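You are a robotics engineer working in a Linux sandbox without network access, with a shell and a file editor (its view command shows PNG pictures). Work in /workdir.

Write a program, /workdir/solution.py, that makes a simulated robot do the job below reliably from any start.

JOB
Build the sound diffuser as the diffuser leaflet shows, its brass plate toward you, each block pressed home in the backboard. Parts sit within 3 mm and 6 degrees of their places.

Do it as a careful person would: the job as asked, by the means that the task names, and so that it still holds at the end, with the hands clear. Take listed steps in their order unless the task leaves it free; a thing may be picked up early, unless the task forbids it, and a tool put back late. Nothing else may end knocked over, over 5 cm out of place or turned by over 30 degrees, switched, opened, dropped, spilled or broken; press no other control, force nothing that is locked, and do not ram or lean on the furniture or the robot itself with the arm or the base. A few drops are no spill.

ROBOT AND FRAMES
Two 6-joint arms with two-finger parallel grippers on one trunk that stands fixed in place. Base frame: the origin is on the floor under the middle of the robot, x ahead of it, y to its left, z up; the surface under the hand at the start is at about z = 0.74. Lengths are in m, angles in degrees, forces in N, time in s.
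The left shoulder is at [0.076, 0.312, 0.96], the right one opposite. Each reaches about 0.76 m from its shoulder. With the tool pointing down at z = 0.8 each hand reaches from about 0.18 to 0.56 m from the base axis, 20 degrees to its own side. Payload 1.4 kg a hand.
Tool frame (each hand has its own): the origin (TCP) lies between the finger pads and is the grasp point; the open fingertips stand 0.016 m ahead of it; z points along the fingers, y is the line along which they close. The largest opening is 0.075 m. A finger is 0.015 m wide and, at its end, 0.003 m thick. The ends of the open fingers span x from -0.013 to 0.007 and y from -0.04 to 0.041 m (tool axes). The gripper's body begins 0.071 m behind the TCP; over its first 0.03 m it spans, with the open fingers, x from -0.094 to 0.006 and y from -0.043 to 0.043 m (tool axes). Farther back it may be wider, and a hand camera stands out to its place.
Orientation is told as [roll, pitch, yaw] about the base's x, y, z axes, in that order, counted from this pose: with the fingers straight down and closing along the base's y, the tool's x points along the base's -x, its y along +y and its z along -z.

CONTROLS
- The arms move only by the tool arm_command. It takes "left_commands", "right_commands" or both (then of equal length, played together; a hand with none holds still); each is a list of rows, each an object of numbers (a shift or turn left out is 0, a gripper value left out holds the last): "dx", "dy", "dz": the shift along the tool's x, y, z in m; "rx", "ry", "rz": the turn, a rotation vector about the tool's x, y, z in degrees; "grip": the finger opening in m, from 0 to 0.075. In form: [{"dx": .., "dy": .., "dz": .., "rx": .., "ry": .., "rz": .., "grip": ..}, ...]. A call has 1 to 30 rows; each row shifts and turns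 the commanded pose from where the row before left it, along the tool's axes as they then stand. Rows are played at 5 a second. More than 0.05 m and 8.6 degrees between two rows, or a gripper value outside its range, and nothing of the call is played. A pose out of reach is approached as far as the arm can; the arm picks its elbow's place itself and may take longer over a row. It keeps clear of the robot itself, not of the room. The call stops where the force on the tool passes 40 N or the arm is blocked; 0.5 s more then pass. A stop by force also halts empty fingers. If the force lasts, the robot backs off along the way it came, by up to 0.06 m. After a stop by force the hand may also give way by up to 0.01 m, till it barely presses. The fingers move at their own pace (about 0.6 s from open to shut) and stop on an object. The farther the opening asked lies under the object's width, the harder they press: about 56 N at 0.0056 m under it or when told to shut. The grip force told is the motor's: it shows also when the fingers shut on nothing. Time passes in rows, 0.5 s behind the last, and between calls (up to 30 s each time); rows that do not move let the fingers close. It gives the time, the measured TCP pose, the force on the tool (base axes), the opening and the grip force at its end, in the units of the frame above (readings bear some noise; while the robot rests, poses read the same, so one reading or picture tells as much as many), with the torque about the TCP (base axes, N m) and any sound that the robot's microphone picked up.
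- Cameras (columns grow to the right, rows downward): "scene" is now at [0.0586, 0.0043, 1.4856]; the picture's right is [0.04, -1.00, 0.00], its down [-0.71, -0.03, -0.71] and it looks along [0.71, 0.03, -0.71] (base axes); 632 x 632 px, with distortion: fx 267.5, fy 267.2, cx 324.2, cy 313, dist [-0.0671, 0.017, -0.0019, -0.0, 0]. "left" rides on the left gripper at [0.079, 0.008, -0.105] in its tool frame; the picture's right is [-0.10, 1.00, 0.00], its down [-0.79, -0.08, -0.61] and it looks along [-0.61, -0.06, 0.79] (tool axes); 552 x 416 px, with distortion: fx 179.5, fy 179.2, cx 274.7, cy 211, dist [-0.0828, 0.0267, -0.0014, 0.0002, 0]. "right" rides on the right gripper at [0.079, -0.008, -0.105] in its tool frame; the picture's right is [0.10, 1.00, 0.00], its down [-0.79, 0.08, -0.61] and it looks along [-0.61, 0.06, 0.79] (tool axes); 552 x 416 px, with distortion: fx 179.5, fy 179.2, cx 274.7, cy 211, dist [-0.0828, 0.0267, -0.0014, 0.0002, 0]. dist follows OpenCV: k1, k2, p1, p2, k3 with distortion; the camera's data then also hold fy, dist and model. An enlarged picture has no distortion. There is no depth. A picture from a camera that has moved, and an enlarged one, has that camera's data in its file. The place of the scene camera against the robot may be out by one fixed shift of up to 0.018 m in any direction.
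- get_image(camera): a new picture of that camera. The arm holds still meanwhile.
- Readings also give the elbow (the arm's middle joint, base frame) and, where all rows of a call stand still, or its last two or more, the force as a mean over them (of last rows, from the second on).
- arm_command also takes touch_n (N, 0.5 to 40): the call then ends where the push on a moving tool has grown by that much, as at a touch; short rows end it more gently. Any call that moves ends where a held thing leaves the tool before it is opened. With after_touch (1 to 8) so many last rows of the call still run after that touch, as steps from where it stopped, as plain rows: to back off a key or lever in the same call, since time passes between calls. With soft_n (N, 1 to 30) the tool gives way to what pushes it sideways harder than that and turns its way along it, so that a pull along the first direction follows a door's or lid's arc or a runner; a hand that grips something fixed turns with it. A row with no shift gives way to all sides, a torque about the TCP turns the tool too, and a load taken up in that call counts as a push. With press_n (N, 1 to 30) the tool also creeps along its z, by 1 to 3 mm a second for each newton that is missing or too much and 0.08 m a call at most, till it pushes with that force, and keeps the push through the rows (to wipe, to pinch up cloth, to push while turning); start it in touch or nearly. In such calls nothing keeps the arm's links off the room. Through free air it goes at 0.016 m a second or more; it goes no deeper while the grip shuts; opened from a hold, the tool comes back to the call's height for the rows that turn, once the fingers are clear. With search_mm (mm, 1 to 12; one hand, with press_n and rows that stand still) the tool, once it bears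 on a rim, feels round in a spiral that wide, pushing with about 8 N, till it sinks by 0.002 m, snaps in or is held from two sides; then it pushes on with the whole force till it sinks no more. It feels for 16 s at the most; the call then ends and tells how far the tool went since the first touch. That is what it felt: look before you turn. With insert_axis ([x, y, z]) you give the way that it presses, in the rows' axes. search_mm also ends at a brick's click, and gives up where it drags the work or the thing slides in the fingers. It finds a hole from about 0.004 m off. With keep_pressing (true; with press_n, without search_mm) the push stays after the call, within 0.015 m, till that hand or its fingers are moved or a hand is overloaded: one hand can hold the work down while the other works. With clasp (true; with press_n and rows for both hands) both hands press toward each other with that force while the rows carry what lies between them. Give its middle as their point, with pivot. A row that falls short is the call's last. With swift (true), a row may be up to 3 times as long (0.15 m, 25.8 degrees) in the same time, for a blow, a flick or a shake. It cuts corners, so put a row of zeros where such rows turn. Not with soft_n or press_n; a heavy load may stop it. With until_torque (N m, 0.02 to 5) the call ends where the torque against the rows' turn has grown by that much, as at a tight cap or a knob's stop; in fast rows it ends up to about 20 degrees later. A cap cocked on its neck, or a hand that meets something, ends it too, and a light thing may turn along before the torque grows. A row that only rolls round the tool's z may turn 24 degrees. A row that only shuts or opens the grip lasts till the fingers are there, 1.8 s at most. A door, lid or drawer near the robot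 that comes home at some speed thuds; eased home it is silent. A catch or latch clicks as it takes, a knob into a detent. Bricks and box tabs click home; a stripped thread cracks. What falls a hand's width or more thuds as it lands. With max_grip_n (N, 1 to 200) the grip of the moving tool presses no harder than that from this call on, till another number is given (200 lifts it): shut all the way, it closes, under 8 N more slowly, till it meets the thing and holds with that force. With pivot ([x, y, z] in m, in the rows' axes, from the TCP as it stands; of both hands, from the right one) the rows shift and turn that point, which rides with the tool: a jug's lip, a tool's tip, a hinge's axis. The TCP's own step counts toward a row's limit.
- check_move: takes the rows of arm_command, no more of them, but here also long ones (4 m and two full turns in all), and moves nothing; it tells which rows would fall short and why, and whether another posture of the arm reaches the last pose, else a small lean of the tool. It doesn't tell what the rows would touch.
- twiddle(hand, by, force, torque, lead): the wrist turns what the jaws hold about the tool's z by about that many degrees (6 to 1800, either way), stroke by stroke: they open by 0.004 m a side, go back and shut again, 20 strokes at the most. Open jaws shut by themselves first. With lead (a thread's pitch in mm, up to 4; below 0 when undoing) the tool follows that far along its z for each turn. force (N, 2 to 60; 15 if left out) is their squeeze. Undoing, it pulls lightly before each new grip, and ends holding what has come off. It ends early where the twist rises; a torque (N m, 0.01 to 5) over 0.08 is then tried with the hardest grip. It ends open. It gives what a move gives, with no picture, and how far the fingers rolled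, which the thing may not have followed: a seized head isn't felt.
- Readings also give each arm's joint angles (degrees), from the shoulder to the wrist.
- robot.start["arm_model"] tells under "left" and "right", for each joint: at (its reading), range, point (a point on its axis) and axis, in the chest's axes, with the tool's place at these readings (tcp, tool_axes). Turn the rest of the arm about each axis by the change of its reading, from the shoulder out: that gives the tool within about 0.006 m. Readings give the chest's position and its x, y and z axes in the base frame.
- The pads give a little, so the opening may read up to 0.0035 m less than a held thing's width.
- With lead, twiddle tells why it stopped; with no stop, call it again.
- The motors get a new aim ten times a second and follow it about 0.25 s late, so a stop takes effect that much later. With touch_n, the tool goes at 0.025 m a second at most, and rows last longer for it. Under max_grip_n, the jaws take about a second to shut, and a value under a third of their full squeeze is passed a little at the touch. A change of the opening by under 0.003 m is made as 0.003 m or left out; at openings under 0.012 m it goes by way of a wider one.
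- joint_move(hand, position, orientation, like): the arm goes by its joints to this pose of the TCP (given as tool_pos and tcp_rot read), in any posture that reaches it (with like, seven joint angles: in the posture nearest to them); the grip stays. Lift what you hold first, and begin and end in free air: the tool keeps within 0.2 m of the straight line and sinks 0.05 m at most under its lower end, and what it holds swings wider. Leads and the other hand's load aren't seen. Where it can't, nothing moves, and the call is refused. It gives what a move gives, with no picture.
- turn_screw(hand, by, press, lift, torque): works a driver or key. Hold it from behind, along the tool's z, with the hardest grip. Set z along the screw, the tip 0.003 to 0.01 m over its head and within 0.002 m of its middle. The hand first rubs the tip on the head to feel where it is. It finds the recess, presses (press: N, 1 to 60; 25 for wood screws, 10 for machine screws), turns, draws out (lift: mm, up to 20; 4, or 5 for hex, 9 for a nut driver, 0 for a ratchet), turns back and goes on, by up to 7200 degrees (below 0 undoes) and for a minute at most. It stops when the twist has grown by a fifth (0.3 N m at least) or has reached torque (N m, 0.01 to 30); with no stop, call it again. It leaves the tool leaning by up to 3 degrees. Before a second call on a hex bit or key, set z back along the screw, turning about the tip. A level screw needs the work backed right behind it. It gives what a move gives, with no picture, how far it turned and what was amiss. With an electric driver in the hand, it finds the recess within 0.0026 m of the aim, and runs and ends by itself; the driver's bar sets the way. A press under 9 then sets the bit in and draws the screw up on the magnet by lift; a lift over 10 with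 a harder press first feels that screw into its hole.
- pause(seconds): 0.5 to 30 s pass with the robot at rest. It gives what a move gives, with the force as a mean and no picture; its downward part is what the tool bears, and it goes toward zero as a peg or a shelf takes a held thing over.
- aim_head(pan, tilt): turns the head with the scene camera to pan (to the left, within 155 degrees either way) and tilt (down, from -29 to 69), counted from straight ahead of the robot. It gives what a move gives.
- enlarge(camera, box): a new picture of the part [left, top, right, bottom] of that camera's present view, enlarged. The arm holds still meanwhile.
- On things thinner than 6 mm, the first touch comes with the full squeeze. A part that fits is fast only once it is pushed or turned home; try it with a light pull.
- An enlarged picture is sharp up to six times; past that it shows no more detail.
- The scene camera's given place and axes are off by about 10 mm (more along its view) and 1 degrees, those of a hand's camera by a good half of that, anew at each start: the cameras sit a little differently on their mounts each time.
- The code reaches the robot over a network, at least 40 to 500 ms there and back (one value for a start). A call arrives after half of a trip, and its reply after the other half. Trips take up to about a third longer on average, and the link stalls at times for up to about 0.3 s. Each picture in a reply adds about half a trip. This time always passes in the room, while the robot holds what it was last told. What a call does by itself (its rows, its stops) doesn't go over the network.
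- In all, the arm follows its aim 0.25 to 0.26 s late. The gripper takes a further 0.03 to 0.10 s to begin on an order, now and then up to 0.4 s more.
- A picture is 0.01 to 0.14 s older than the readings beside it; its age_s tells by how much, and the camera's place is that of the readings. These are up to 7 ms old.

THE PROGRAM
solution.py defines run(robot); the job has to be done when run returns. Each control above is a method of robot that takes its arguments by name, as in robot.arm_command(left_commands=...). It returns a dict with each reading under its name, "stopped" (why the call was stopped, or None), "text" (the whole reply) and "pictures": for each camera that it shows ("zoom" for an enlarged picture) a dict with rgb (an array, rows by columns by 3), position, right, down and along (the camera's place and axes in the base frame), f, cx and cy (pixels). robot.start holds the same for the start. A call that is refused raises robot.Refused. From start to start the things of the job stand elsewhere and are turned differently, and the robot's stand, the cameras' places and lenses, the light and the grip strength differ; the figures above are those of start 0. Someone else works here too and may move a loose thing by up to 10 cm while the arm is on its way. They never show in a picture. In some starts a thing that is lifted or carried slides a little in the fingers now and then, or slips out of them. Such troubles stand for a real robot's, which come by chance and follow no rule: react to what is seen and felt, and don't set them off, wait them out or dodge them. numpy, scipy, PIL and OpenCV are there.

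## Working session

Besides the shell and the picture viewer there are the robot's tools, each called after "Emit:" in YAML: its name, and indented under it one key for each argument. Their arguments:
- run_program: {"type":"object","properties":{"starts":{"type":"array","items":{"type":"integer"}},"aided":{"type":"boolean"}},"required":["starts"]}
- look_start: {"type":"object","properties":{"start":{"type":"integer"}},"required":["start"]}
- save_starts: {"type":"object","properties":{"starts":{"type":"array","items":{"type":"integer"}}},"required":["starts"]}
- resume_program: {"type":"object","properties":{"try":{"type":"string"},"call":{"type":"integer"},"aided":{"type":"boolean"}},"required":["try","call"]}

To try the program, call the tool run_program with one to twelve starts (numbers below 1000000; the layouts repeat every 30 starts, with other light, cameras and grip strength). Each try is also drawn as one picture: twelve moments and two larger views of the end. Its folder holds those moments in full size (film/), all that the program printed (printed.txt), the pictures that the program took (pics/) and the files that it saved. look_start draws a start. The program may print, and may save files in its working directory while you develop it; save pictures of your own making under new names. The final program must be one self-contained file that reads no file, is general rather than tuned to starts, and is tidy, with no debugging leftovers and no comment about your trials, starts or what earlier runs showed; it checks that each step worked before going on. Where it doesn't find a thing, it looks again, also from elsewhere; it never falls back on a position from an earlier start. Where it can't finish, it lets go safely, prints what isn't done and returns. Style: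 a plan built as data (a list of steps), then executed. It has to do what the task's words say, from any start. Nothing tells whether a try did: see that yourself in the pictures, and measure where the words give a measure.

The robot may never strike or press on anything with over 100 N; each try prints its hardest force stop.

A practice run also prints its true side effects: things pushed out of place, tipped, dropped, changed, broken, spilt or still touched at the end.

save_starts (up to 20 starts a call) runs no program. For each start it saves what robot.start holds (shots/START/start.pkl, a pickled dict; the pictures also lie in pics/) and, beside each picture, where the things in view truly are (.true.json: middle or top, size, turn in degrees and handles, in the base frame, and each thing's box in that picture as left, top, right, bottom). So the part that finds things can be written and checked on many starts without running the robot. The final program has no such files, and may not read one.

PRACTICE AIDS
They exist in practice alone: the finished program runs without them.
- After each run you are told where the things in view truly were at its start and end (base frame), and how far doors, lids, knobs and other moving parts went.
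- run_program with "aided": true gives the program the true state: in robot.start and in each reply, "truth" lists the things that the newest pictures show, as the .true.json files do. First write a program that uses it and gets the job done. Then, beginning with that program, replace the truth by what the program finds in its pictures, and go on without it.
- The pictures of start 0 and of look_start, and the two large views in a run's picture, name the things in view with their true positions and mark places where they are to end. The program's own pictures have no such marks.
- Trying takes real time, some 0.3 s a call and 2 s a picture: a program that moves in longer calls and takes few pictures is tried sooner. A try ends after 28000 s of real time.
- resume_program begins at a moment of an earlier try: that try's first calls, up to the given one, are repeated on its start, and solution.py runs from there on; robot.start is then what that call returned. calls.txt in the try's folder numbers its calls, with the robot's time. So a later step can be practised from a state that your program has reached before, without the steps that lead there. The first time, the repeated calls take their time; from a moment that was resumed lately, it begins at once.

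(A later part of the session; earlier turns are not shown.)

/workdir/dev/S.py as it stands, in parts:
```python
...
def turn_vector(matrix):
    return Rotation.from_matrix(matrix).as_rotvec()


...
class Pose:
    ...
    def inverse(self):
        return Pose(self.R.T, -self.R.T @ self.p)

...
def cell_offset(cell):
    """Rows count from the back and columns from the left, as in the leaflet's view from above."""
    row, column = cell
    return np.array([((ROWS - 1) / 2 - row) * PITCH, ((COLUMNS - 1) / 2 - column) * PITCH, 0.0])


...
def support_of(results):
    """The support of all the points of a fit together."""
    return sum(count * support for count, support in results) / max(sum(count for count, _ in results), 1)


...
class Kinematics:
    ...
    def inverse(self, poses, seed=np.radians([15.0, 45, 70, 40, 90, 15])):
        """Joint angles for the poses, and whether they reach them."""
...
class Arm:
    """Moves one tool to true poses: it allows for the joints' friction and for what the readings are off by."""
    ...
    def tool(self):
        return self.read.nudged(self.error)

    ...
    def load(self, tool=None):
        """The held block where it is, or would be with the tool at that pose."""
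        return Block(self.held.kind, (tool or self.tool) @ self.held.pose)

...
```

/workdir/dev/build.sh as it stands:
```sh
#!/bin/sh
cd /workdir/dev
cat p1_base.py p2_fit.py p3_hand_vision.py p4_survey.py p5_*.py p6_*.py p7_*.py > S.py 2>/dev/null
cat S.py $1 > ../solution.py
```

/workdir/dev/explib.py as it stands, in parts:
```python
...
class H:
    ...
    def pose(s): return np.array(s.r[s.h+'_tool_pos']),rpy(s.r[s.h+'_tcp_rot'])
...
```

```bash
cd /workdir/dev; cat p5_arm.py p6_plan.py
```

```text
# ---------------------------------------------------------------- an arm

JOINTS = [0, 1, 3, 4, 5, 6]
ELBOW = 2
HAND_BOX = [110, 45, 440, 294]
TIP_BOX = [185, 135, 365, 271]
REST = {"dz": 0.0}
MOST_ROWS = 30


def leaning(position, tilt, yaw=0.0):
    """A tool pose with the fingers pointing down and, by tilt degrees, away from the robot."""
    return Pose(turn(yaw * Z) @ turn(-np.radians(tilt) * Y) @ FINGERS_DOWN, np.array(position, float))


class Kinematics:
    """An arm's joints. Each method works on many postures or poses at once."""

    def __init__(self, model, chest):
        self.rest = np.radians(model["at"])[JOINTS]
        self.limits = np.radians(model["range"])[JOINTS]
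        self.points = np.array(model["point"])[JOINTS] + chest
        self.axes = np.array(model["axis"])[JOINTS]
        self.axes /= np.linalg.norm(self.axes, axis=1, keepdims=True)
        self.crosses = np.cross(np.eye(3), self.axes[:, None])
        self.tool = Pose(Rotation.from_matrix(np.array(model["tool_axes"]).T).as_matrix(), model["tcp"] + chest)

    def forward(self, angles):
        """The tool's axes, its position and its Jacobian."""
        change = (angles - self.rest)[..., None, None]
        turns = np.eye(3) + np.sin(change) * self.crosses + (1 - np.cos(change)) * (self.crosses @ self.crosses)
        R, p = np.tile(np.eye(3), (len(angles), 1, 1)), np.zeros((len(angles), 3))
        axes, points = np.zeros((2, len(angles), len(JOINTS), 3))
        for joint, (axis, point) in enumerate(zip(self.axes, self.points)):
            axes[:, joint], points[:, joint] = R @ axis, R @ point + p
            R = R @ turns[:, joint]
            p = points[:, joint] - R @ point
        p = R @ self.tool.p + p
        return R @ self.tool.R, p, np.concatenate([np.cross(axes, p[:, None] - points), axes], 2).transpose(0, 2, 1)

    def inverse(self, poses, seed=np.radians([15.0, 45, 70, 40, 90, 15])):
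        """Joint angles for the poses, and whether they reach them."""
        wanted_R, wanted_p = np.array([pose.R for pose in poses]), np.array([pose.p for pose in poses])
        angles, scale = np.tile(seed, (len(poses), 1)), np.array([1, 1, 1, 0.2, 0.2, 0.2])
        for _ in range(25):
            R, p, jacobian = self.forward(angles)
            miss = np.c_[wanted_p - p, turn_vector(wanted_R @ R.transpose(0, 2, 1))] * scale
            reached = np.linalg.norm(miss, axis=1) < 5e-6
            if reached.all():
                break
            slope = (jacobian * scale[:, None]).transpose(0, 2, 1)
            step = np.linalg.solve(slope @ slope.transpose(0, 2, 1) + 2e-6 * np.eye(6), slope @ miss[..., None])[..., 0]
            angles = np.clip(angles + step / np.maximum(np.abs(step).max(axis=1, keepdims=True) / 0.3, 1),
                             *self.limits.T)
        return angles, reached


class Arm:
    """Moves one tool to true poses: it allows for the joints' friction and for what the readings are off by."""

    def __init__(self, robot, hand):
        self.robot, self.hand, self.side = robot, hand, 1 if hand == "left" else -1
        self.reply = robot.start
        self.kinematics = Kinematics(robot.start["arm_model"][hand], np.array(robot.start["chest position"]))
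        self.aim = self.read
        self.given_mount = self.read.inverse() @ camera_pose(robot.start["pictures"][hand])
        self.mount = self.given_mount
        self.sightings = []
        self.error = np.zeros(6)
        self.lag = np.radians([[0.25, 1.3, 0.7, 0.7, 0.5, 0.5], [0.25, 1.7, 1.1, 1.1, 0.5, 0.5]])
        self.held = None
        self.snapped = False

    @property
    def read(self):
        angles = Rotation.from_euler("xyz", self.reply[self.hand + "_tcp_rot"], degrees=True)
        return Pose(angles.as_matrix() @ FINGERS_DOWN, np.array(self.reply[self.hand + "_tool_pos"], float))

    @property
    def tool(self):
        return self.read.nudged(self.error)

    @property
    def gap(self):
        return self.reply[self.hand + "_finger_gap"]

    @property
    def force(self):
        return np.array(self.reply.get(self.hand + "_mean force", self.reply[self.hand + "_force"]))

    @property
    def angles(self):
        return self.kinematics.inverse([self.read], np.radians(self.reply[self.hand + "_joint angles"])[JOINTS])[0][0]

    @property
    def grips_block(self):
        return abs(self.gap - SIDE) < 0.005 and self.reply[self.hand + "_finger_force"] > 10

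    def load(self, tool=None):
        """The held block where it is, or would be with the tool at that pose."""
        return Block(self.held.kind, (tool or self.tool) @ self.held.pose)

    def error_at(self, position):
        """The readings' error as earlier sightings near that position showed it, the recent ones first."""
        if not self.sightings:
            return self.error
        places, errors = (np.array(column) for column in zip(*self.sightings))
        weights = 0.9 ** np.arange(len(places))[::-1] / (np.sum((places - position) ** 2, axis=1) + 0.02 ** 2) ** 2
        return weights @ errors / weights.sum()

    def note_sighting(self, read, tool):
        self.error = read.twist_to(tool)
        self.sightings.append((tool.p, self.error))

    def strain(self, poses):
        """How hard each pose is to reach: 0 with the elbow well bent, infinite out of reach."""
        angles, reached = self.kinematics.inverse([pose.nudged(-self.error_at(pose.p)) for pose in poses])
        room = np.degrees(np.minimum(angles - self.kinematics.limits[:, 0], self.kinematics.limits[:, 1] - angles))
        bend = np.degrees(angles[:, ELBOW])
        return np.where(reached & (room.min(axis=1) > 4) & (bend > 36), (np.maximum(68 - bend, 0) / 16) ** 2, np.inf)

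    def rows_to(self, aim, step):
        twist = self.aim.twist_to(aim)
        count = int(max(np.linalg.norm(twist[:3]) / step, np.linalg.norm(twist[3:]) / np.radians(7.0))) + 1
        rows = []
        for _ in range(count):
            local = np.r_[twist[:3] @ self.aim.R, np.degrees(twist[3:] @ self.aim.R)] / count
            rows.append(dict(zip(("dx", "dy", "dz", "rx", "ry", "rz"), local.tolist())))
            self.aim = self.aim.nudged(twist / count)
        return rows

    def play(self, rows, **options):
        for first in range(0, len(rows), MOST_ROWS):
            self.reply = self.robot.arm_command(**{self.hand + "_commands": rows[first:first + MOST_ROWS]}, **options)
            self.snapped |= "snap" in self.reply["text"]
            if self.reply["stopped"]:
                self.aim = self.read
                raise Trouble(f"the {self.hand} arm was stopped: {self.reply['stopped']}")

    def move(self, *poses, step=0.03, rests=1, grip=None, free=True):
        """Goes through the poses in straight lines. Each joint is led by the lag it last showed in free air."""
        before = angles = self.angles
        aimed = self.kinematics.inverse([self.aim], before)[0][0]
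        rows = []
        for pose in poses:
            wanted, reached = (one[0] for one in self.kinematics.inverse([pose.nudged(-self.error)], angles))
            if not reached:
                raise Trouble(f"the {self.hand} arm does not reach {pose.p.round(3)}")
            way = wanted - angles
            moving = np.abs(way) > np.radians([0.03, 0.08, 0.08, 0.08, 0.08, 0.15])
            aimed = np.where(moving, wanted + np.where(way > 0, self.lag[0], -self.lag[1]),
                             angles + 0.6 * (aimed - angles))
            R, p, _ = self.kinematics.forward(aimed[None])
            rows += self.rows_to(Pose(R[0], p[0]), step)
            angles = wanted
        if grip is not None:
            rows[0]["grip"] = grip
        self.play(rows + [REST] * rests)
        if free and np.linalg.norm(self.tool.p - poses[-1].p) < 0.006 and np.linalg.norm(self.force) < 4:
            after = self.angles
            for joint in np.nonzero(moving)[0]:
                sign, which = (1, 0) if way[joint] > 0 else (-1, 1)
                if sign * (after - before)[joint] > np.radians(0.08):
                    share = 0.3 if abs(way[joint]) > np.radians(10) else 0.6
                    self.lag[which, joint] += share * (sign * (aimed - after)[joint] - self.lag[which, joint])

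    def relax(self):
        """Takes all push off the tool."""
        self.play(self.rows_to(self.read, 0.01))

    def set_grip(self, gap):
        self.play([{"grip": gap}])

    def picture(self, box):
        return self.robot.enlarge(camera=self.hand, box=box)["pictures"]["zoom"]

    def view(self):
        """A picture from the hand, and the tool's pose as read when it was taken."""
        picture = self.picture(HAND_BOX)
        read = camera_pose(picture) @ self.given_mount.inverse()
        return View(picture, read.nudged(self.error), self.mount), read


# ---------------------------------------------------------------- room to move

OPEN = 0.052
CLEAR = 0.014
GRIP_DEPTH = 0.002
TILTS = (20, 25, 30, 35, 40, 45, 50, 55)


def skin(sections, step):
    """Points on the surface of a solid that is given as rectangular sections along z."""
    points = []
    for near, far in zip(sections, sections[1:]):
        for z, x0, y0, x1, y1 in np.linspace(near, far, int(abs(far[0] - near[0]) / step) + 2):
            xs, ys = (np.linspace(a, b, int((b - a) / step) + 2) for a, b in ((x0, x1), (y0, y1)))
            points += [(x, y, z) for x in xs for y in (y0, y1)] + [(x, y, z) for x in (x0, x1) for y in ys[1:-1]]
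    return np.array(points)


@functools.lru_cache
def gripper_points(gap, side):
    """Points on the gripper and its camera, in the tool's axes."""
    left, right, body = gripper_parts(gap)
    camera = np.array([[-0.097, 0.086, -0.014, 0.091, 0.014], [-0.1145, 0.068, -0.014, 0.104, 0.014],
                       [-0.132, 0.081, -0.014, 0.087, 0.014]])
    stalk = np.array([[-0.112, 0.0, -0.008, 0.075, 0.008], [-0.13, 0.0, -0.008, 0.075, 0.008]])
    return np.vstack([skin(left, 0.006), skin(right, 0.006), skin(body, 0.02),
                      np.vstack([skin(camera, 0.007), skin(stalk, 0.012)]) + side * 0.008 * Y])


def block_points(block):
    return np.vstack([box.pose.apply(skin(np.array([[z, *box.low[:2], *box.high[:2]] for z in (box.low[2], box.high[2])]),
                                          0.01)) for box in block.boxes()])


class Relief:
    """How high the things on the table stand at each spot, each of them grown by a margin."""

    ORIGIN, STEP, SHAPE = np.array([0.1, -0.7]), 0.001, (800, 1400)

    def __init__(self, boxes, margin):
        self.heights = np.full(self.SHAPE, TABLE_Z + margin, np.float32)
        grown = [Box(box.pose, box.low - margin, box.high + margin).corners() for box in boxes]
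        for corners in sorted(grown, key=lambda corners: corners[:, 2].max()):
            outline = cv2.convexHull(self.spots(corners)[:, ::-1].astype(np.int32))
            cv2.fillConvexPoly(self.heights, outline, float(corners[:, 2].max()))

    def spots(self, points):
        return np.round((points[..., :2] - self.ORIGIN) / self.STEP).astype(int)

    def lift(self, points):
        """How far the points have to be raised to be clear; negative where there is room to spare."""
        rows, columns = np.clip(self.spots(points), 0, np.array(self.SHAPE) - 1).T
        return float((self.heights[rows, columns] - points[:, 2]).max())


def route(start, goal, points, relief, lowest=0.0):
    """Tool poses from the start up, over all that is in the way of the points, to a pose straight above the goal."""
    twist = start.twist_to(goal)
    count = int(max(np.linalg.norm(twist[:2]) / 0.008, np.linalg.norm(twist[3:]) / np.radians(3))) + 1
    poses = [start.nudged(twist * k / count) for k in range(count + 1)]
    heights = np.array([max(pose.p[2] + relief.lift(pose.apply(points)), lowest) for pose in poses])
    heights[[0, -1]] = np.maximum(heights[[0, -1]], [start.p[2], goal.p[2]])
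    corners = [0]
    while corners[-1] < count:
        slopes = (heights[corners[-1] + 1:] - heights[corners[-1]]) / np.arange(1, count - corners[-1] + 1)
        corners.append(corners[-1] + 1 + np.nonzero(slopes > slopes.max() - 1e-5)[0][-1])
    heights = np.interp(np.arange(count + 1), corners, heights[corners])
    return [poses[k].shifted((heights[k] - poses[k].p[2]) * Z) for k in sorted({*corners, *range(0, count, 12)})]


def top_grip(kind, tilt):
    """The tool's pose in a block's axes when it holds the block by its top."""
    return leaning([-0.005, 0, HEIGHTS[kind] - GRIP_DEPTH], tilt)


def quarter_turns(pose, count):
    return pose @ upright(0, 0, 0, count * np.pi / 2)


class Room:
    """Rates tool poses among a set of obstacles."""

    MARGINS = ((0.005, 0.0), (0.003, 1.0), (0.001, 4.0), (-0.001, 12.0))

    def __init__(self, boxes):
        self.wide = Relief(boxes, CLEAR)
        self.tight = [Relief(boxes, margin) for margin, _ in self.MARGINS]

    def crowding(self, points):
        for relief, (_, cost) in zip(self.tight, self.MARGINS):
            if relief.lift(points) <= 0:
                return cost
        return np.inf

    def costs(self, arm, kind, pairs):
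        """What it costs to bring the open tool straight down to a block and take that up, or the reverse.

        Each pair is the block's pose and the tool's pose in the block's axes.
        """
        gripper, body = gripper_points(OPEN, arm.side), block_points(Block(kind, IDENTITY))
        tools = [pose @ grip for pose, grip in pairs]
        costs = np.array([self.crowding(tool.apply(gripper)) for tool in tools])
        fine = np.nonzero(np.isfinite(costs))[0]
        if len(fine):
            lifts = [max(self.wide.lift(np.vstack([tools[k].apply(gripper), pairs[k][0].apply(body)])), 0.03)
                     for k in fine]
            strain = arm.strain([tools[k] for k in fine] + [tools[k].shifted(z * Z) for k, z in zip(fine, lifts)])
            costs[fine] += strain[:len(fine)] + 0.5 * strain[len(fine):]
        return costs
```

```bash
cd /workdir/dev; cat p7_job.py
```

```text
# ---------------------------------------------------------------- the job

TRIES = 6
WORK_MIDDLE = np.array([0.55, 0.0, FLOOR_Z])
OVER_ALL = FLOOR_Z + TENON + max(HEIGHTS.values()) + 0.035


def slip_freedom(tool, block, shift, pitch):
    """How a held block may lie otherwise than thought: it can slide between the pads and swing about their axis."""
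    turns = tool.R * np.radians([0.7, pitch, 0.7])
    return np.block([[tool.R * [shift, 0.001, shift], np.cross(turns.T, block.pose.p - tool.p).T],
                     [np.zeros((3, 3)), turns]])


class Job:
    def __init__(self, robot):
        self.head = Head(robot)
        self.arms = [Arm(robot, "left"), Arm(robot, "right")]
        self.design, self.board, self.tray, self.leaflet, self.loose = {}, None, None, None, []

    # ------------------------------------------------------------ what is where

    def bodies(self, without=None):
        return [body for body in [self.board, self.tray] + self.loose if body and body is not without]

    def obstacles(self, without=None):
        return [box for body in self.bodies(without) for box in body.boxes()] + ([self.leaflet] if self.leaflet else [])

    def lacking(self):
        """How many blocks of each kind the design needs beyond those that are seated, held or found."""
        known = list(self.board.seated.values()) + [block.kind for block in self.loose]
        known += [arm.held.kind for arm in self.arms if arm.held]
        return {kind: list(self.design.values()).count(kind) - known.count(kind) for kind in HEIGHTS}

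    def read_leaflet(self):
        for pan, tilt in ((0, 55), (25, 45), (-25, 45)):
            self.head.aim(pan, tilt)
            view = self.head.view(WORK_MIDDLE @ turn(-np.radians(pan) * Z), 0.62)
            found = read_plan_view(view)
            if found:
                foot = ground_point(view, found[1][2:].mean(axis=0), TABLE_Z + 0.02)
                closer = read_plan_view(self.head.view(foot + 0.04 * Z, 0.16))
                if closer and closer[0] == found[0]:
                    self.design = closer[0]
                    self.leaflet = Box(upright(*foot, 0), np.array([0, -0.1, -0.02]), np.array([0.1, 0.3, 0.25]))
                    return self.head.aim(0, 55) if pan else None
        raise Trouble("the leaflet's view from above was not found")

    def find_board(self, view):
        board = Board(upright(0, 0, 0, 0), self.design)
        board.seated = self.board.seated if self.board else {}
        searches = [(WORK_MIDDLE + (BOARD[2] + 0.001) * Z, (0.2, 0.3), yaws)
                    for yaws in (range(-12, 13, 4), range(-44, 45, 4))]
        if self.board:
            searches.insert(0, (self.board.pose.p, 0.012, [np.degrees(self.board.pose.yaw)]))
        for middle, reach, yaws in searches:
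            board.pose = upright(*middle, 0)
            slide_search(view, board, [], grid(middle, reach, 0.004), yaws)
            rig = view.rig
            if support_of(fit(view, FIXED if self.board else spread(0, 0.012, 0, 0), [(board, spread(0.01, 0, 0, 2))],
                              lambda: solids_of([board]), narrowing(3))) > 0.6:
                self.board = board
                return
            view.rig = rig
        raise Trouble("the backboard was not found with its plate toward the robot")

    def find_tray(self, view):
        tray = Tray(Pose(self.board.pose.R, np.r_[self.board.pose.p[:2], FLOOR_Z]))
        slide_search(view, tray, solids_of([self.board]), grid(tray.pose.p, (0.1, 0.26), 0.004), range(-12, 13))
        self.tray = tray
        self.refit(view, spread(0.01, 0.012, 1, 0), 0.02)
        self.head.note_sighting(view)

    def refit(self, view, rig_freedom, shift):
        bodies = self.bodies()
        return fit(view, rig_freedom, [(body, spread(shift, 0, 0, 3)) for body in bodies],
                   lambda: solids_of(bodies), narrowing(3))

    def find_loose(self, view, hiding=()):
        places = grid(self.tray.pose.p, TRAY[:2] / 2 + 0.12, 0.004)
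        places[:, 2] = self.tray.floor_under(places)
        reference = board_colour(view, self.board, solids_of(self.bodies()))
        if reference is not None:
            self.loose += find_blocks(view, self.lacking(), self.bodies(), places, reference, hiding)

    def survey(self):
        """Finds the backboard and all loose blocks anew, with both hands out of the head's view."""
        view = self.head.view(WORK_MIDDLE, 0.62)
        self.find_board(view)
        self.loose = []
        if not self.tray:
            self.find_tray(view)
        self.find_loose(view)
        for side in (1, -1):
            if any(self.lacking().values()):
                self.find_loose(self.head.view(self.tray.pose.p + side * 0.24 * Y, 0.32))
        missing = [f"{count} {kind}" for kind, count in self.lacking().items() if count]
        if missing:
            print("Blocks not found:", ", ".join(missing))

    def look(self, arm, wide=False):
        """Corrects the tool's pose, the things near it and the held block from a picture of the hand's camera."""
        view, read = arm.view()
        bodies = [self.board] + self.loose
        starts, guess = [body.pose for body in bodies], view.rig

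        def solids():
            held = [arm.load(view.rig)] if arm.held else []
            return solids_of(bodies + held) + gripper_solids(view.rig, arm.gap)

        tries = []
        for reach, rolls, count in ((2.5, (0,), 1), (11, (-6, -3, 0, 3, 6), 3))[wide:]:
            view.rig = guess
            for rig in swing_search(view, bodies, solids(), reach, rolls)[:count]:
                view.rig = rig
                results = fit(view, spread(0.012, 0.012, 3, 3), [(self.board, FIXED)] + [
                    (block, spread(0.002, 0, 0, 1.5)) for block in self.loose], solids, narrowing(10))
                tries.append((support_of(results), view.rig, [body.pose for body in bodies], results))
                for body, pose in zip(bodies, starts):
                    body.pose = pose
            support, view.rig, poses, results = max(tries, key=lambda entry: entry[0])
            if support > 0.62:
                break
        if support < 0.5:
            raise Trouble(f"the {arm.hand} hand's picture does not show the things where they were")
        for body, pose, (_, own) in zip(bodies, poses, results):
            if own > 0.5:
                body.pose = pose
        arm.note_sighting(read, view.rig)
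        if arm.held:
            self.measure_load(arm, view)
        return dict(zip(bodies, results))

    def measure_load(self, arm, view):
        block = arm.load(view.rig)
        around = solids_of([self.board] + self.loose) + gripper_solids(view.rig, arm.gap)
        (count, support), = fit(view, FIXED, [(block, slip_freedom(view.rig, block, 0.003, 3))],
                                lambda: around + solids_of([block]), narrowing(10))
        if support > 0.5:
            arm.held = Block(block.kind, view.rig.inverse() @ block.pose)
        return count, support

    # ------------------------------------------------------------ moving about

    def travel(self, arm, goal, grip=None):
        """Takes the tool over everything to a pose above the goal; the empty hand stays high if it can."""
        points = gripper_points(round(max(arm.gap, grip or 0), 3), arm.side)
        if arm.held:
            points = np.vstack([points, block_points(arm.held)])
        relief = Relief(self.obstacles(), CLEAR)
        for lowest in (0.0,) if arm.held else (OVER_ALL, 0.0):
            poses = route(arm.tool, goal, points, relief, lowest)
            if np.isfinite(arm.strain(poses)).all():
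                if poses[0].p[2] > arm.tool.p[2] + 0.004:
                    arm.move(poses[0], step=0.025, rests=0)
                arm.error = arm.error_at(poses[-1].p)
                return arm.move(*poses[1:], step=0.025 if arm.held else 0.04, grip=grip)
        raise Trouble(f"the {arm.hand} hand has no way to {goal.p.round(3)}")

    def park(self, arm):
        goal = leaning([0.30, 0.40 * arm.side, 1.0], 25)
        if np.linalg.norm(arm.tool.p - goal.p) > 0.03:
            self.travel(arm, goal)

    def clear_view(self):
        for arm in sorted(self.arms, key=lambda arm: -arm.tool.p[0]):
            self.park(arm)

    def calibrate(self, arm):
        """Finds how the camera sits on the hand and what the hand's readings are off by."""
        front = self.tray.pose.p[0] - TRAY[0] / 2
        for back, aside in ((0.15, 0.22), (0.18, 0.28), (0.2, 0.16)):
            self.travel(arm, leaning([front - back, aside * arm.side, OVER_ALL], 0), grip=0.075)
            mount = mount_from_fingertips(arm.picture(TIP_BOX), arm.given_mount, arm.gap)
            if mount:
                arm.mount = mount
                self.travel(arm, leaning([front - 0.05, self.board.pose.p[1] + 0.17 * arm.side, OVER_ALL + 0.03], 10))
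                self.look(arm, wide=True)
                return self.park(arm)
        raise Trouble(f"the {arm.hand} fingertips were not found in the hand's picture")

    # ------------------------------------------------------------ choosing a block and a hand

    def choose(self, kind, cell):
        """The arm, the block and the grip for the cell, such that the other cells of this kind can be served too."""
        cells = [other for other, wanted in self.design.items() if wanted == kind and other not in self.board.seated]
        blocks = [block for block in self.loose if block.kind == kind]
        if not blocks:
            raise Trouble(f"no {kind} block was found")
        grips = [top_grip(kind, tilt) for tilt in TILTS]
        room = Room(self.obstacles())
        place = np.array([room.costs(arm, kind, [(self.board.seat(other), grip) for other in cells for grip in grips])
                          for arm in self.arms]).reshape(2, len(cells), 1, 1, len(grips))
        pick = np.zeros((2, 1, len(blocks), 4, len(grips)))
        for k, block in enumerate(blocks):
            room = Room(self.obstacles(without=block))
            poses = [quarter_turns(block.pose, count) for count in range(4)]
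            for a, arm in enumerate(self.arms):
                pick[a, 0, k] = room.costs(arm, kind, list(itertools.product(poses, grips))).reshape(4, -1)
            pick[:, 0, k] += np.array([[3 * pose.yaw ** 2] for pose in poses])
        costs = place + pick + ((np.array(TILTS) - 20) / 10) ** 2
        rows, columns = linear_sum_assignment(np.minimum(costs.min(axis=(0, 3, 4)), 100))
        matched = np.arange(len(blocks)) == dict(zip(rows, columns)).get(cells.index(cell))
        own = costs[:, cells.index(cell)] + 50 * ~matched[:, None, None]
        for flat in np.argsort(own, axis=None)[:np.isfinite(own).sum()]:
            a, k, count, t = np.unravel_index(flat, own.shape)
            arm, block, grip = self.arms[a], blocks[k], grips[t]
            pose = quarter_turns(block.pose, count)
            points = np.vstack([gripper_points(SIDE, arm.side), block_points(Block(kind, grip.inverse()))])
            way = route(pose @ grip, self.board.seat(cell) @ grip, points, Relief(self.obstacles(block), CLEAR + 0.005))
            if np.isfinite(arm.strain(way)).all():
                block.pose = pose
                return arm, block, grip
        raise Trouble(f"no hand can bring a {kind} block to its socket")

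    # ------------------------------------------------------------ taking a block and seating it

    def pick(self, arm, block, grip):
        self.travel(arm, (block.pose @ grip).shifted(0.05 * Z), grip=OPEN)
        for height in (0.028, 0.0):
            count, support = self.look(arm)[block]
            if support < 0.45:
                raise Trouble(f"the {block.kind} block is not where it was")
            arm.move((block.pose @ grip).shifted(height * Z), step=0.02 if height else 0.01)
        for _ in range(2):
            miss = np.abs(arm.tool.twist_to(block.pose @ grip)[:3])
            if miss[2] < 0.0025 and miss.max() < 0.004:
                break
            arm.move((block.pose @ grip).shifted(0.012 * Z))
            arm.move(block.pose @ grip, step=0.006)
        arm.set_grip(0.0)
        if not arm.grips_block:
            raise Trouble(f"the fingers did not close on the {block.kind} block")
        self.loose.remove(block)
        arm.held = Block(block.kind, arm.tool.inverse() @ block.pose)

    def gates(self, cell):
        """The heights over the seat at which the block must be well aligned, each with the best offset there.

        These are the tops of the neighbours, and last the socket's rim. A push of the leaning tool drives the block
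        outward, so the tenon is brought down on the near side of its socket.
        """
        tops = {}
        for step in ((1, 0), (-1, 0), (0, 1), (0, -1)):
            other = (cell[0] + step[0], cell[1] + step[1])
            if other in self.board.seated:
                tops[step] = HEIGHTS[self.board.seated[other]]
        gates = [(top, 0.0012 * sum(np.r_[step, 0] for step in tops if tops[step] >= top) - 0.0005 * X)
                 for top in sorted(set(tops.values()), reverse=True)]
        return gates + [(TENON, -0.0018 * X)]

    def lower(self, arm, cell):
        """Brings the held block down between its neighbours until its tenon is in the socket."""
        def tool_for(offset):
            return self.board.seat(cell) @ Pose(np.eye(3), offset) @ arm.held.pose.inverse()

        def offset():
            return self.board.seat(cell).inverse().apply(arm.load().pose.p)

        gates = self.gates(cell)
        self.travel(arm, tool_for((gates[0][0] + 0.02) * Z))
        for _ in range(12 + 4 * len(gates)):
            self.check_load(arm)
            self.look(arm)
            here = offset()
            ahead = [(top, aside) for top, aside in gates if here[2] > top - 0.005]
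            if not ahead:
                return
            top, aside = ahead[0]
            if here[2] > top + 0.035:
                arm.move(tool_for(aside + (top + 0.022) * Z), step=0.015)
            elif here[2] > top + 0.010:
                arm.move(tool_for(aside + (top + 0.005) * Z), step=0.01)
            elif here[2] < top + 0.0015 or np.abs(here - aside)[:2].max() > 0.003:
                arm.move(arm.tool.shifted(0.016 * Z), step=0.01)
                arm.move(tool_for(aside + (top + 0.005) * Z), step=0.008)
            else:
                arm.move(tool_for(aside + (top - 0.008) * Z), step=0.004, free=False)
        raise Trouble(f"the {arm.held.kind} block did not go into its socket")

    def check_load(self, arm):
        if not arm.grips_block:
            raise Trouble(f"the {arm.held.kind} block slipped from the {arm.hand} hand")

    def press(self, arm, cell):
        """Pushes the block down, a little harder each time, until it is heard to snap home."""
        home = arm.tool.shifted((self.board.seat(cell).p[2] - arm.load().pose.p[2]) * Z)
        for depth in np.arange(0.006, 0.04, 0.005):
            if arm.snapped or arm.force[2] > 30:
                break
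            arm.move(home.shifted(-depth * Z), step=0.005, rests=2, free=False)
        arm.relax()

    def seat(self, kind, cell):
        holders = [arm for arm in self.arms if arm.held]
        if holders:
            arm = holders[0]
        else:
            arm, block, grip = self.choose(kind, cell)
            self.park(self.arms[arm is self.arms[0]])
            self.pick(arm, block, grip)
        arm.snapped = False
        self.lower(arm, cell)
        self.press(arm, cell)
        arm.set_grip(OPEN)
        arm.held = None
        self.board.seated[cell] = kind
        if not arm.snapped:
            print("No snap was heard", kind, cell)

    def regroup(self):
        """After a trouble: lets go of what is not properly held, draws back and looks at everything again."""
        for arm in self.arms:
            if not (arm.held and arm.grips_block):
                arm.held = None
                if arm.gap < OPEN - 0.005:
                    arm.set_grip(OPEN)
        self.clear_view()
        if self.board:
            self.survey()

    def work_through(self, steps):
        for step in steps:
            for attempt in range(TRIES):
                try:
                    if attempt:
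                        self.regroup()
                    step.action(*step.arguments)
                    break
                except Trouble as trouble:
                    print(f"{step.name}: {trouble}")
            else:
                return False
        return True


@dataclass
class Step:
    name: str
    action: object
    arguments: tuple = ()


def preparation(job):
    return [Step("Move the hands out of view", job.clear_view),
            Step("Read the leaflet", job.read_leaflet),
            Step("Find the backboard and the blocks", job.survey),
            *(Step(f"Calibrate the {arm.hand} hand", job.calibrate, (arm,)) for arm in job.arms)]


def assembly(job):
    """The leaflet's steps: kind by kind from the shortest up, and within a kind from the back row forward."""
    return [*(Step(f"Seat a {kind} block in row {cell[0] + 1}, column {cell[1] + 1}", job.seat, (kind, cell))
              for kind in HEIGHTS for cell in sorted(job.design) if job.design[cell] == kind),
            Step("Move the hands clear", job.clear_view)]


def run(robot):
    job = Job(robot)
    if job.work_through(preparation(job)) and job.work_through(assembly(job)):
        print("The diffuser is built.")
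```

```bash
cd /workdir; ls; ls runs 2>/dev/null | tail; ls start0 start0/pics
```

```text
dev
pics
runs
shots
solution.py
start0
008_start0
008_start22
008_start3
008_start5
009_start0
010_start0
010_start3
010_start5
011_start1
012_start1
start0:
pics

start0/pics:
000_left.json
000_left.png
000_right.json
000_right.png
000_scene.json
000_scene.png
```

View /workdir/start0/pics/000_scene.png

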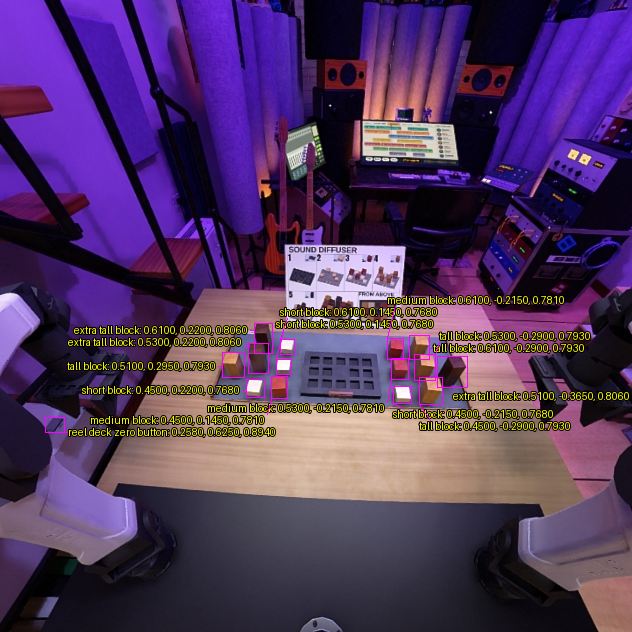

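```bash
cd /workdir/dev; cat explib2.py; cat e6.py; ls ../runs/012_start1 ../runs/012_start1/pics | head -40; cat viz.py; cat mont.py; cat data.py
```

```text
J=[0,1,3,4,5,6]
class Kin:
    def __init__(s,m,chest):
        s.at=np.radians(np.array(m['at'])[J]);s.rng=np.radians(np.array(m['range'])[J]);s.pt=np.array(m['point'])[J]+chest
        s.ax=np.array(m['axis'])[J];s.ax/=np.linalg.norm(s.ax,axis=1)[:,None]
        s.tcp=np.array(m['tcp'])+chest;s.R=Rot.from_matrix(np.array(m['tool_axes']).T).as_matrix()
    def fk(s,q,jac=False):
        R=np.eye(3);t=np.zeros(3);A=[];P=[]
        Rs=Rot.from_rotvec(s.ax*(q-s.at)[:,None]).as_matrix()
        for i in range(6):
            A.append(R@s.ax[i]);P.append(R@s.pt[i]+t)
            t=t+R@(s.pt[i]-Rs[i]@s.pt[i]);R=R@Rs[i]
        p=R@s.tcp+t
        if jac:
            A=np.array(A);return p,R@s.R,np.vstack([np.cross(A,p-np.array(P)).T,A.T])
        return p,R@s.R
    def ik(s,p,R,q):
        q=q.copy();w=np.array([1,1,1,.2,.2,.2])
        for it in range(60):
            a,B,Jm=s.fk(q,True)
            e=np.r_[p-a,Rot.from_matrix(R@B.T).as_rotvec()]*w
            if np.linalg.norm(e)<1e-6: break
            Jw=Jm*w[:,None]
            dq=np.linalg.solve(Jw.T@Jw+1e-6*np.eye(6),Jw.T@e)
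            dq*=min(1,0.3/np.abs(dq).max())
            q=np.clip(q+dq,s.rng[:,0],s.rng[:,1])
        return q,np.linalg.norm(e)
class S(H):
    def __init__(s,robot,h,log):
        H.__init__(s,robot,h,log)
        s.k=Kin(robot.start['arm_model'][h],np.array(robot.start['chest position']))
        s.band=np.radians([[0.4,1.1,1.0,0.9,0.7,0.6]]*2)
    def q(s):
        return s.k.ik(*s.pose(),np.radians(np.array(s.r[s.h+'_joint angles'])[J]))[0]
    def send(s,p,R,still=2,grip=None,step=0.03,**kw):
        rows=rows_between(s.p,s.R,p,R,grip=grip,step=step)+[{'dx':0.0}]*still
        s.r=s.robot.arm_command(**{s.h+'_commands':rows},**kw);s.p,s.R=p,R
    def servo(s,p,R,n=5,tag='',step=0.03,grip=None,tol=0.0005):
        p=np.array(p,float)
        for it in range(n):
            q0=s.q();qt,e=s.k.ik(p,R,q0);err=qt-q0
            qc0,_=s.k.ik(s.p,s.R,q0)
            lead=np.where(err>0,s.band[0],-s.band[1])
            small=np.abs(err)<np.radians([0.03,0.04,0.05,0.08,0.08,0.15])
            qc=np.where(small,q0+0.6*(qc0-q0),qt+lead)
            s.send(*s.k.fk(qc),step=step,grip=grip)
            q1=s.q();lag=qc-q1
            for j in range(6):
                if small[j]: continue
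                k=0 if err[j]>0 else 1;sg=1-2*k
                if sg*(q1-q0)[j]>np.radians(0.06) or sg*lag[j]>s.band[k,j]: s.band[k,j]=np.clip(sg*lag[j],0,np.radians(3))
            a,B=s.pose()
            print(tag,it,'t',s.r['time_s'],'err mm',np.round((a-p)*1e3,1),'deg',np.round(np.degrees(Rot.from_matrix(B@R.T).as_rotvec()),1),'dq',np.round(np.degrees(q1-q0),2),'lag',np.round(np.degrees(lag),2),'F',s.r[s.h+'_force'],s.r['stopped'])
            if np.linalg.norm(a-p)<tol: break


import pickle
def run(robot):
    job=Job(robot);print(job.work_through(preparation(job)),[a.error.round(4) for a in job.arms],len(job.loose))
    A=job.arms[1];out=[]
    P=np.array([.36,-.02,1.0]);eye=job.head.whole.camera.p
    d=(P-eye)/np.linalg.norm(P-eye);z=Y-d*(d@Y);z/=np.linalg.norm(z)
    A.move(leaning([.32,-.2,1.02],30),grip=.055)
    for a in (90,135,180,45,0):
        x=turn(z*np.radians(a))@d;T=Pose(np.c_[x,np.cross(z,x),z],P)
        try:
            A.reply=robot.joint_move(hand='right',position=P.tolist(),orientation=Rotation.from_matrix(T.R@FINGERS_DOWN).as_euler('xyz',degrees=True).tolist())
        except robot.Refused as e: print(a,e);continue
        v=job.head.view(A.read.apply([-.02,0,-.05]),.12);v.maps={};out.append((a,v.rgb.astype(np.uint8),v.f,v.centre,v.camera.R,v.camera.p,A.read.R,A.read.p,A.gap))
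    pickle.dump(out,open('grip.pkl','wb'));print(list(A.reply))
../runs/012_start1:
calls.txt
film
film.png
grip.pkl
pics
printed.txt
solution.py

../runs/012_start1/pics:
000_left.json
000_left.png
000_right.json
000_right.png
000_scene.json
000_scene.png
005_scene.json
005_scene.png
006_zoom.json
006_zoom.png
007_zoom.json
007_zoom.png
008_zoom.json
008_zoom.png
011_zoom.json
011_zoom.png
013_zoom.json
013_zoom.png
017_zoom.json
017_zoom.png
019_zoom.json
019_zoom.png
024_zoom.json
024_zoom.png
027_zoom.json
027_zoom.png
030_zoom.json
030_zoom.png
032_zoom.json
032_zoom.png
import numpy as np, cv2
def overlay(S,view,bodies,solids,scale=2):
    im=cv2.resize(np.clip(255*(view.rgb/255)**0.7,0,255).astype(np.uint8),None,fx=scale,fy=scale,interpolation=cv2.INTER_CUBIC)
    for b in bodies:
        pts=S.edge_points(view,b,solids)
        if not len(pts): continue
        w,px,n,sg=S.projected_edges(view,b.pose,pts)
        off,wt=S.find_edges(view,px,n,sg,1.5)
        for p,k in zip(px,wt):
            cv2.circle(im,(int(round(((p[0]+.5)*scale-.5)*16)),int(round(((p[1]+.5)*scale-.5)*16))),int(20*scale/2+4),(0,255,0) if k>0.4 else (255,255,0),-1,cv2.LINE_AA,4)
    return im
def save(path,ims,cols):
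    h=max(i.shape[0] for i in ims);w=max(i.shape[1] for i in ims)
    rows=(len(ims)+cols-1)//cols
    W=np.zeros((rows*h,cols*w,3),np.uint8)
    for k,i in enumerate(ims): W[k//cols*h:k//cols*h+i.shape[0],k%cols*w:k%cols*w+i.shape[1]]=i
    cv2.imwrite(path,W[...,::-1])
import sys
from PIL import Image
out=sys.argv[1];cols=int(sys.argv[2]);fs=sys.argv[3:]
ims=[Image.open(f).convert('RGB') for f in fs]
w=max(i.width for i in ims);rows=[ims[i:i+cols] for i in range(0,len(ims),cols)]
H=[max(i.height for i in r) for r in rows]
W=Image.new('RGB',(w*cols,sum(H)));y=0
for r,h in zip(rows,H):
    for k,i in enumerate(r): W.paste(i,(k*w,y))
    y+=h
W.save(out)
import pickle,numpy as np,cv2,json
def pseudo(k,centre=(.55,-.035,.76),half=.58):
    p=pickle.load(open(f'../shots/{k}/start.pkl','rb'))['pictures']['scene']
    j=json.load(open(f'../shots/{k}/pics/000_scene.json'))
    d=np.array(centre)-p['position'];z=d@p['along']
    x0,y0=(d@p['right'])/z,(d@p['down'])/z
    f=316*z/half
    K=np.array([[j['f'],0,j['cx']],[0,j['fy'],j['cy']],[0,0,1]]);K2=np.array([[f,0,315.5-f*x0],[0,f,315.5-f*y0],[0,0,1]])
    m=cv2.initUndistortRectifyMap(K,np.array(j['dist']),None,K2,(632,632),cv2.CV_32FC1)
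    q=dict(p);q.update(rgb=cv2.remap(p['rgb'],*m,cv2.INTER_CUBIC),f=f,cx=K2[0,2],cy=K2[1,2]);return q
def zooms(s):
    log=pickle.load(open(f'../runs/008_start{s}/log.pkl','rb'))
    return [e[2]['pictures']['zoom'] for e in log if e[0]=='zoom' and e[1]=='scene']
HID=(1,2,3,5,16,18,19,21,24)
```

```bash
cd /workdir/dev; cat > tail.py <<'EOF'


import pickle, time, traceback
_L = open('log.txt', 'w'); _P = []; _N = [0]; _T = [0.0]; _TRUTH = [None]
def _log(*a):
    _L.write(f'[{_N[0]:4d} {_T[0]:6.1f}] ' + ' '.join(str(np.round(x, 1)) if isinstance(x, np.ndarray) else str(x) for x in a) + '\n'); _L.flush()
class _Rec:
    def __init__(s, r): s._r = r; s.start = r.start; s.Refused = r.Refused
    def __getattr__(s, name):
        def call(**kw):
            out = getattr(s._r, name)(**kw); _N[0] += 1; _T[0] = out.get('time_s', _T[0])
            if out.get('truth'): _TRUTH[0] = out['truth']
            heard = [l for l in out['text'].split('\n') if 'heard' in l]
            if heard or out.get('stopped'): _log('   !!', name, heard, out.get('stopped'))
            return out
        return call
def _wrap(cls, name, before=None, after=None):
    f = getattr(cls, name)
    def g(*a, **k):
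        if before: before(*a, **k)
        t = time.process_time()
        r = f(*a, **k)
        if after: after(r, time.process_time() - t, *a, **k)
        return r
    setattr(cls, name, g)
_JOB = [None]
def _held(arm):
    if not arm.held: return ''
    j = _JOB[0]; b = arm.load(); loc = j.board.pose.inverse() @ b.pose
    off = min((loc.p - cell_offset(c) for c in j.design), key=lambda v: np.linalg.norm(v[:2]))
    return f'held off {np.round(off*1e3,1)} rot {np.round(np.degrees(turn_vector(loc.R)),1)} tcp-in-block {np.round(arm.held.pose.inverse().p*1e3,1)}'
_wrap(Arm, 'move', after=lambda r, dt, arm, *p, **k: _log('  move', arm.hand, len(p), 'to', p[-1].p * 1e3, 'miss', (arm.tool.p - p[-1].p) * 1e3, 'F', arm.force, 'gap', arm.gap, _held(arm)))
_wrap(Arm, 'set_grip', after=lambda r, dt, arm, g: _log('  grip', g, arm.gap, arm.reply[arm.hand + '_finger_force'], 'F', arm.force))
def _after_look(r, dt, job, arm, *a, **k):
    _log('  look', arm.hand, f'{dt:.1f}s sup {support_of(list(r.values())):.2f} n {sum(c for c,_ in r.values())} err', arm.error[:3] * 1e3, np.degrees(arm.error[3:]), 'low', [(getattr(b, 'kind', 'board'), c, round(s, 2)) for b, (c, s) in r.items() if c > 5 and s < .55], _held(arm))
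_wrap(Job, 'look', after=_after_look)
_wrap(Job, 'measure_load', after=lambda r, dt, job, arm, view: _log('    load', r[0], round(r[1], 2)))
_wrap(Job, 'choose', after=lambda r, dt, job, *a: _log('choose', a, f'{dt:.1f}s', r[0].hand, r[1].pose.p * 1e3, 'yaw', round(np.degrees(r[1].pose.yaw)), 'tilt', round(np.degrees(np.arccos(-r[2].R[2, 2])))))
_wrap(Job, 'survey', after=lambda r, dt, job: _log('survey', f'{dt:.1f}s', 'board', job.board.pose.p * 1e3, round(np.degrees(job.board.pose.yaw), 1), [(b.kind[0], *np.round(b.pose.p[:2] * 1e3).astype(int).tolist(), round(np.degrees(b.pose.yaw))) for b in job.loose]))
for _n in ('pick', 'lower', 'press', 'regroup', 'calibrate'):
    _wrap(Job, _n, before=lambda job, *a, _n=_n: _log(_n))
_view = Arm.view
def _view2(arm):
    view, read = _view(arm); j = _JOB[0]
    _P.append(dict(n=_N[0], hand=arm.hand, f=view.f, centre=view.centre, read=(read.R, read.p), error=arm.error, mount=(arm.mount.R, arm.mount.p), gap=arm.gap,
                   held=arm.held and (arm.held.kind, arm.held.pose.R, arm.held.pose.p), board=(j.board.pose.R, j.board.pose.p), seated=dict(j.board.seated), design=j.design,
                   loose=[(b.kind, b.pose.R, b.pose.p) for b in j.loose], truth=_TRUTH[0]))
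    return view, read
Arm.view = _view2
_wrap(Job, '__init__', after=lambda r, dt, job, robot: _JOB.__setitem__(0, job))
_print = print
def print(*a):
    _print(*a); _log('PRINT', *a)
_run = run
def run(robot):
    try:
        _run(_Rec(robot))
    except Exception:
        _log(traceback.format_exc()); raise
    finally:
        pickle.dump(_P, open('looks.pkl', 'wb'))
EOF
./build.sh tail.py; python -c "import sys; sys.path.insert(0,'/workdir'); import os; os.chdir('/tmp'); import solution"
```

```text
(no output)
```

Emit:
run_program:
  starts: [0,3]
  aided: true

```text
start 0: the program ran to its end; ended at 0 s after 0 calls; force stops 0; side effects: none; picture: runs/013_start0/film.png
truly, at the start (base frame, m): short block middle [0.45, 0.22, 0.768], turned -93.0 degrees; tall block middle [0.61, -0.29, 0.793], turned -93.0 degrees; medium block middle [0.53, -0.215, 0.781], turned -91.0 degrees; tall block middle [0.51, 0.295, 0.793], turned -90.0 degrees; short block middle [0.45, -0.215, 0.768], turned -89.0 degrees; medium block middle [0.45, 0.145, 0.781], turned -83.0 degrees; extra tall block middle [0.53, 0.22, 0.806], turned -86.0 degrees; short block middle [0.53, 0.145, 0.768], turned -88.0 degrees; extra tall block middle [0.51, -0.365, 0.806], turned -83.0 degrees; tall block middle [0.45, -0.29, 0.793], turned -94.0 degrees; short block middle [0.61, 0.145, 0.768], turned -95.0 degrees; extra tall block middle [0.61, 0.22, 0.806], turned -88.0 degrees; medium block middle [0.61, -0.215, 0.781], turned -96.0 degrees; tall block middle [0.53, -0.29, 0.793], turned -97.0 degrees; reel deck zero button middle [0.258, 0.625, 0.894], slid to -0.0 (shut 0.0, open 0.002); reel deck stop button middle [0.216, 0.625, 0.894], slid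 to -0.0 (shut 0.0, open 0.002)
truly, at the end (base frame, m): short block middle [0.45, 0.22, 0.768], turned -93.0 degrees; tall block middle [0.61, -0.29, 0.793], turned -93.0 degrees; medium block middle [0.53, -0.215, 0.781], turned -91.0 degrees; tall block middle [0.51, 0.295, 0.793], turned -90.0 degrees; short block middle [0.45, -0.215, 0.768], turned -89.0 degrees; medium block middle [0.45, 0.145, 0.781], turned -83.0 degrees; extra tall block middle [0.53, 0.22, 0.806], turned -86.0 degrees; short block middle [0.53, 0.145, 0.768], turned -88.0 degrees; extra tall block middle [0.51, -0.365, 0.806], turned -83.0 degrees; tall block middle [0.45, -0.29, 0.793], turned -94.0 degrees; short block middle [0.61, 0.145, 0.768], turned -95.0 degrees; extra tall block middle [0.61, 0.22, 0.806], turned -88.0 degrees; medium block middle [0.61, -0.215, 0.781], turned -96.0 degrees; tall block middle [0.53, -0.29, 0.793], turned -97.0 degrees; reel deck zero button middle [0.258, 0.625, 0.894], slid to -0.0 (shut 0.0, open 0.002); reel deck stop button middle [0.216, 0.625, 0.894], slid to -0.0 (shut 0.0, open 0.002)
truly, parts that move: reel deck zero button slides from 0 (shut) to 2 (open) mm: -0 at the start, -0 to -0 on the way, -0 at the end; reel deck stop button slides from 0 (shut) to 2 (open) mm: -0 at the start, -0 to -0 on the way, -0 at the end
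Move the hands out of view: the right hand has no way to [ 0.3 -0.4  1. ]
Move the hands out of view: the right hand has no way to [ 0.3 -0.4  1. ]
Move the hands out of view: the right hand has no way to [ 0.3 -0.4  1. ]
Move the hands out of view: the right hand has no way to [ 0.3 -0.4  1. ]
Move the hands out of view: the right hand has no way to [ 0.3 -0.4  1. ]
Move the hands out of view: the right hand has no way to [ 0.3 -0.4  1. ]

start 3: the program ran to its end; ended at 681 s after 496 calls; force stops 0; side effects: none; picture: runs/013_start3/film.png
truly, at the start (base frame, m): short block middle [0.45, 0.22, 0.768], turned -93.0 degrees; tall block middle [0.61, -0.29, 0.793], turned -93.0 degrees; medium block middle [0.53, -0.215, 0.781], turned -91.0 degrees; tall block middle [0.51, 0.295, 0.793], turned -90.0 degrees; short block middle [0.45, -0.215, 0.768], turned -89.0 degrees; medium block middle [0.45, 0.145, 0.781], turned -83.0 degrees; extra tall block middle [0.53, 0.22, 0.806], turned -86.0 degrees; short block middle [0.53, 0.145, 0.768], turned -88.0 degrees; extra tall block middle [0.51, -0.365, 0.806], turned -83.0 degrees; tall block middle [0.45, -0.29, 0.793], turned -94.0 degrees; short block middle [0.61, 0.145, 0.768], turned -95.0 degrees; extra tall block middle [0.61, 0.22, 0.806], turned -88.0 degrees; medium block middle [0.61, -0.215, 0.781], turned -96.0 degrees; tall block middle [0.53, -0.29, 0.793], turned -97.0 degrees; diffuser backboard middle [0.52, -0.035, 0.761], turned -90.0 degrees; diffuser tray middle [0.56, -0.035, 0.751], turned -90.0 degrees
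truly, at the end (base frame, m): short block middle [0.485, 0.049, 0.779], turned -90.0 degrees; tall block middle [0.484, -0.077, 0.804], turned -90.0 degrees; medium block middle [0.484, -0.035, 0.791], turned -90.0 degrees; tall block middle [0.569, 0.049, 0.804], turned -90.0 degrees; short block middle [0.484, -0.119, 0.779], turned -90.0 degrees; medium block middle [0.527, 0.049, 0.791], turned -90.0 degrees; extra tall block middle [0.569, -0.035, 0.817], turned -91.0 degrees; short block middle [0.526, -0.077, 0.78], turned -90.0 degrees; extra tall block middle [0.526, -0.119, 0.816], turned -90.0 degrees; tall block middle [0.484, 0.007, 0.805], turned -90.0 degrees; short block middle [0.568, 0.007, 0.78], turned -90.0 degrees; extra tall block middle [0.527, 0.007, 0.817], turned -90.0 degrees; medium block middle [0.569, -0.077, 0.792], turned -90.0 degrees; tall block middle [0.568, -0.119, 0.805], turned -90.0 degrees
truly, parts that move: reel deck zero button slides from 0 (shut) to 2 (open) mm: -0 at the start, -0 to -0 on the way, -0 at the end
No snap was heard short (0, 1)
No snap was heard short (1, 3)
No snap was heard medium (0, 3)
No snap was heard tall (0, 4)
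No snap was heard tall (2, 1)
No snap was heard extra tall (0, 2)
No snap was heard extra tall (1, 1)
The diffuser is built.
```

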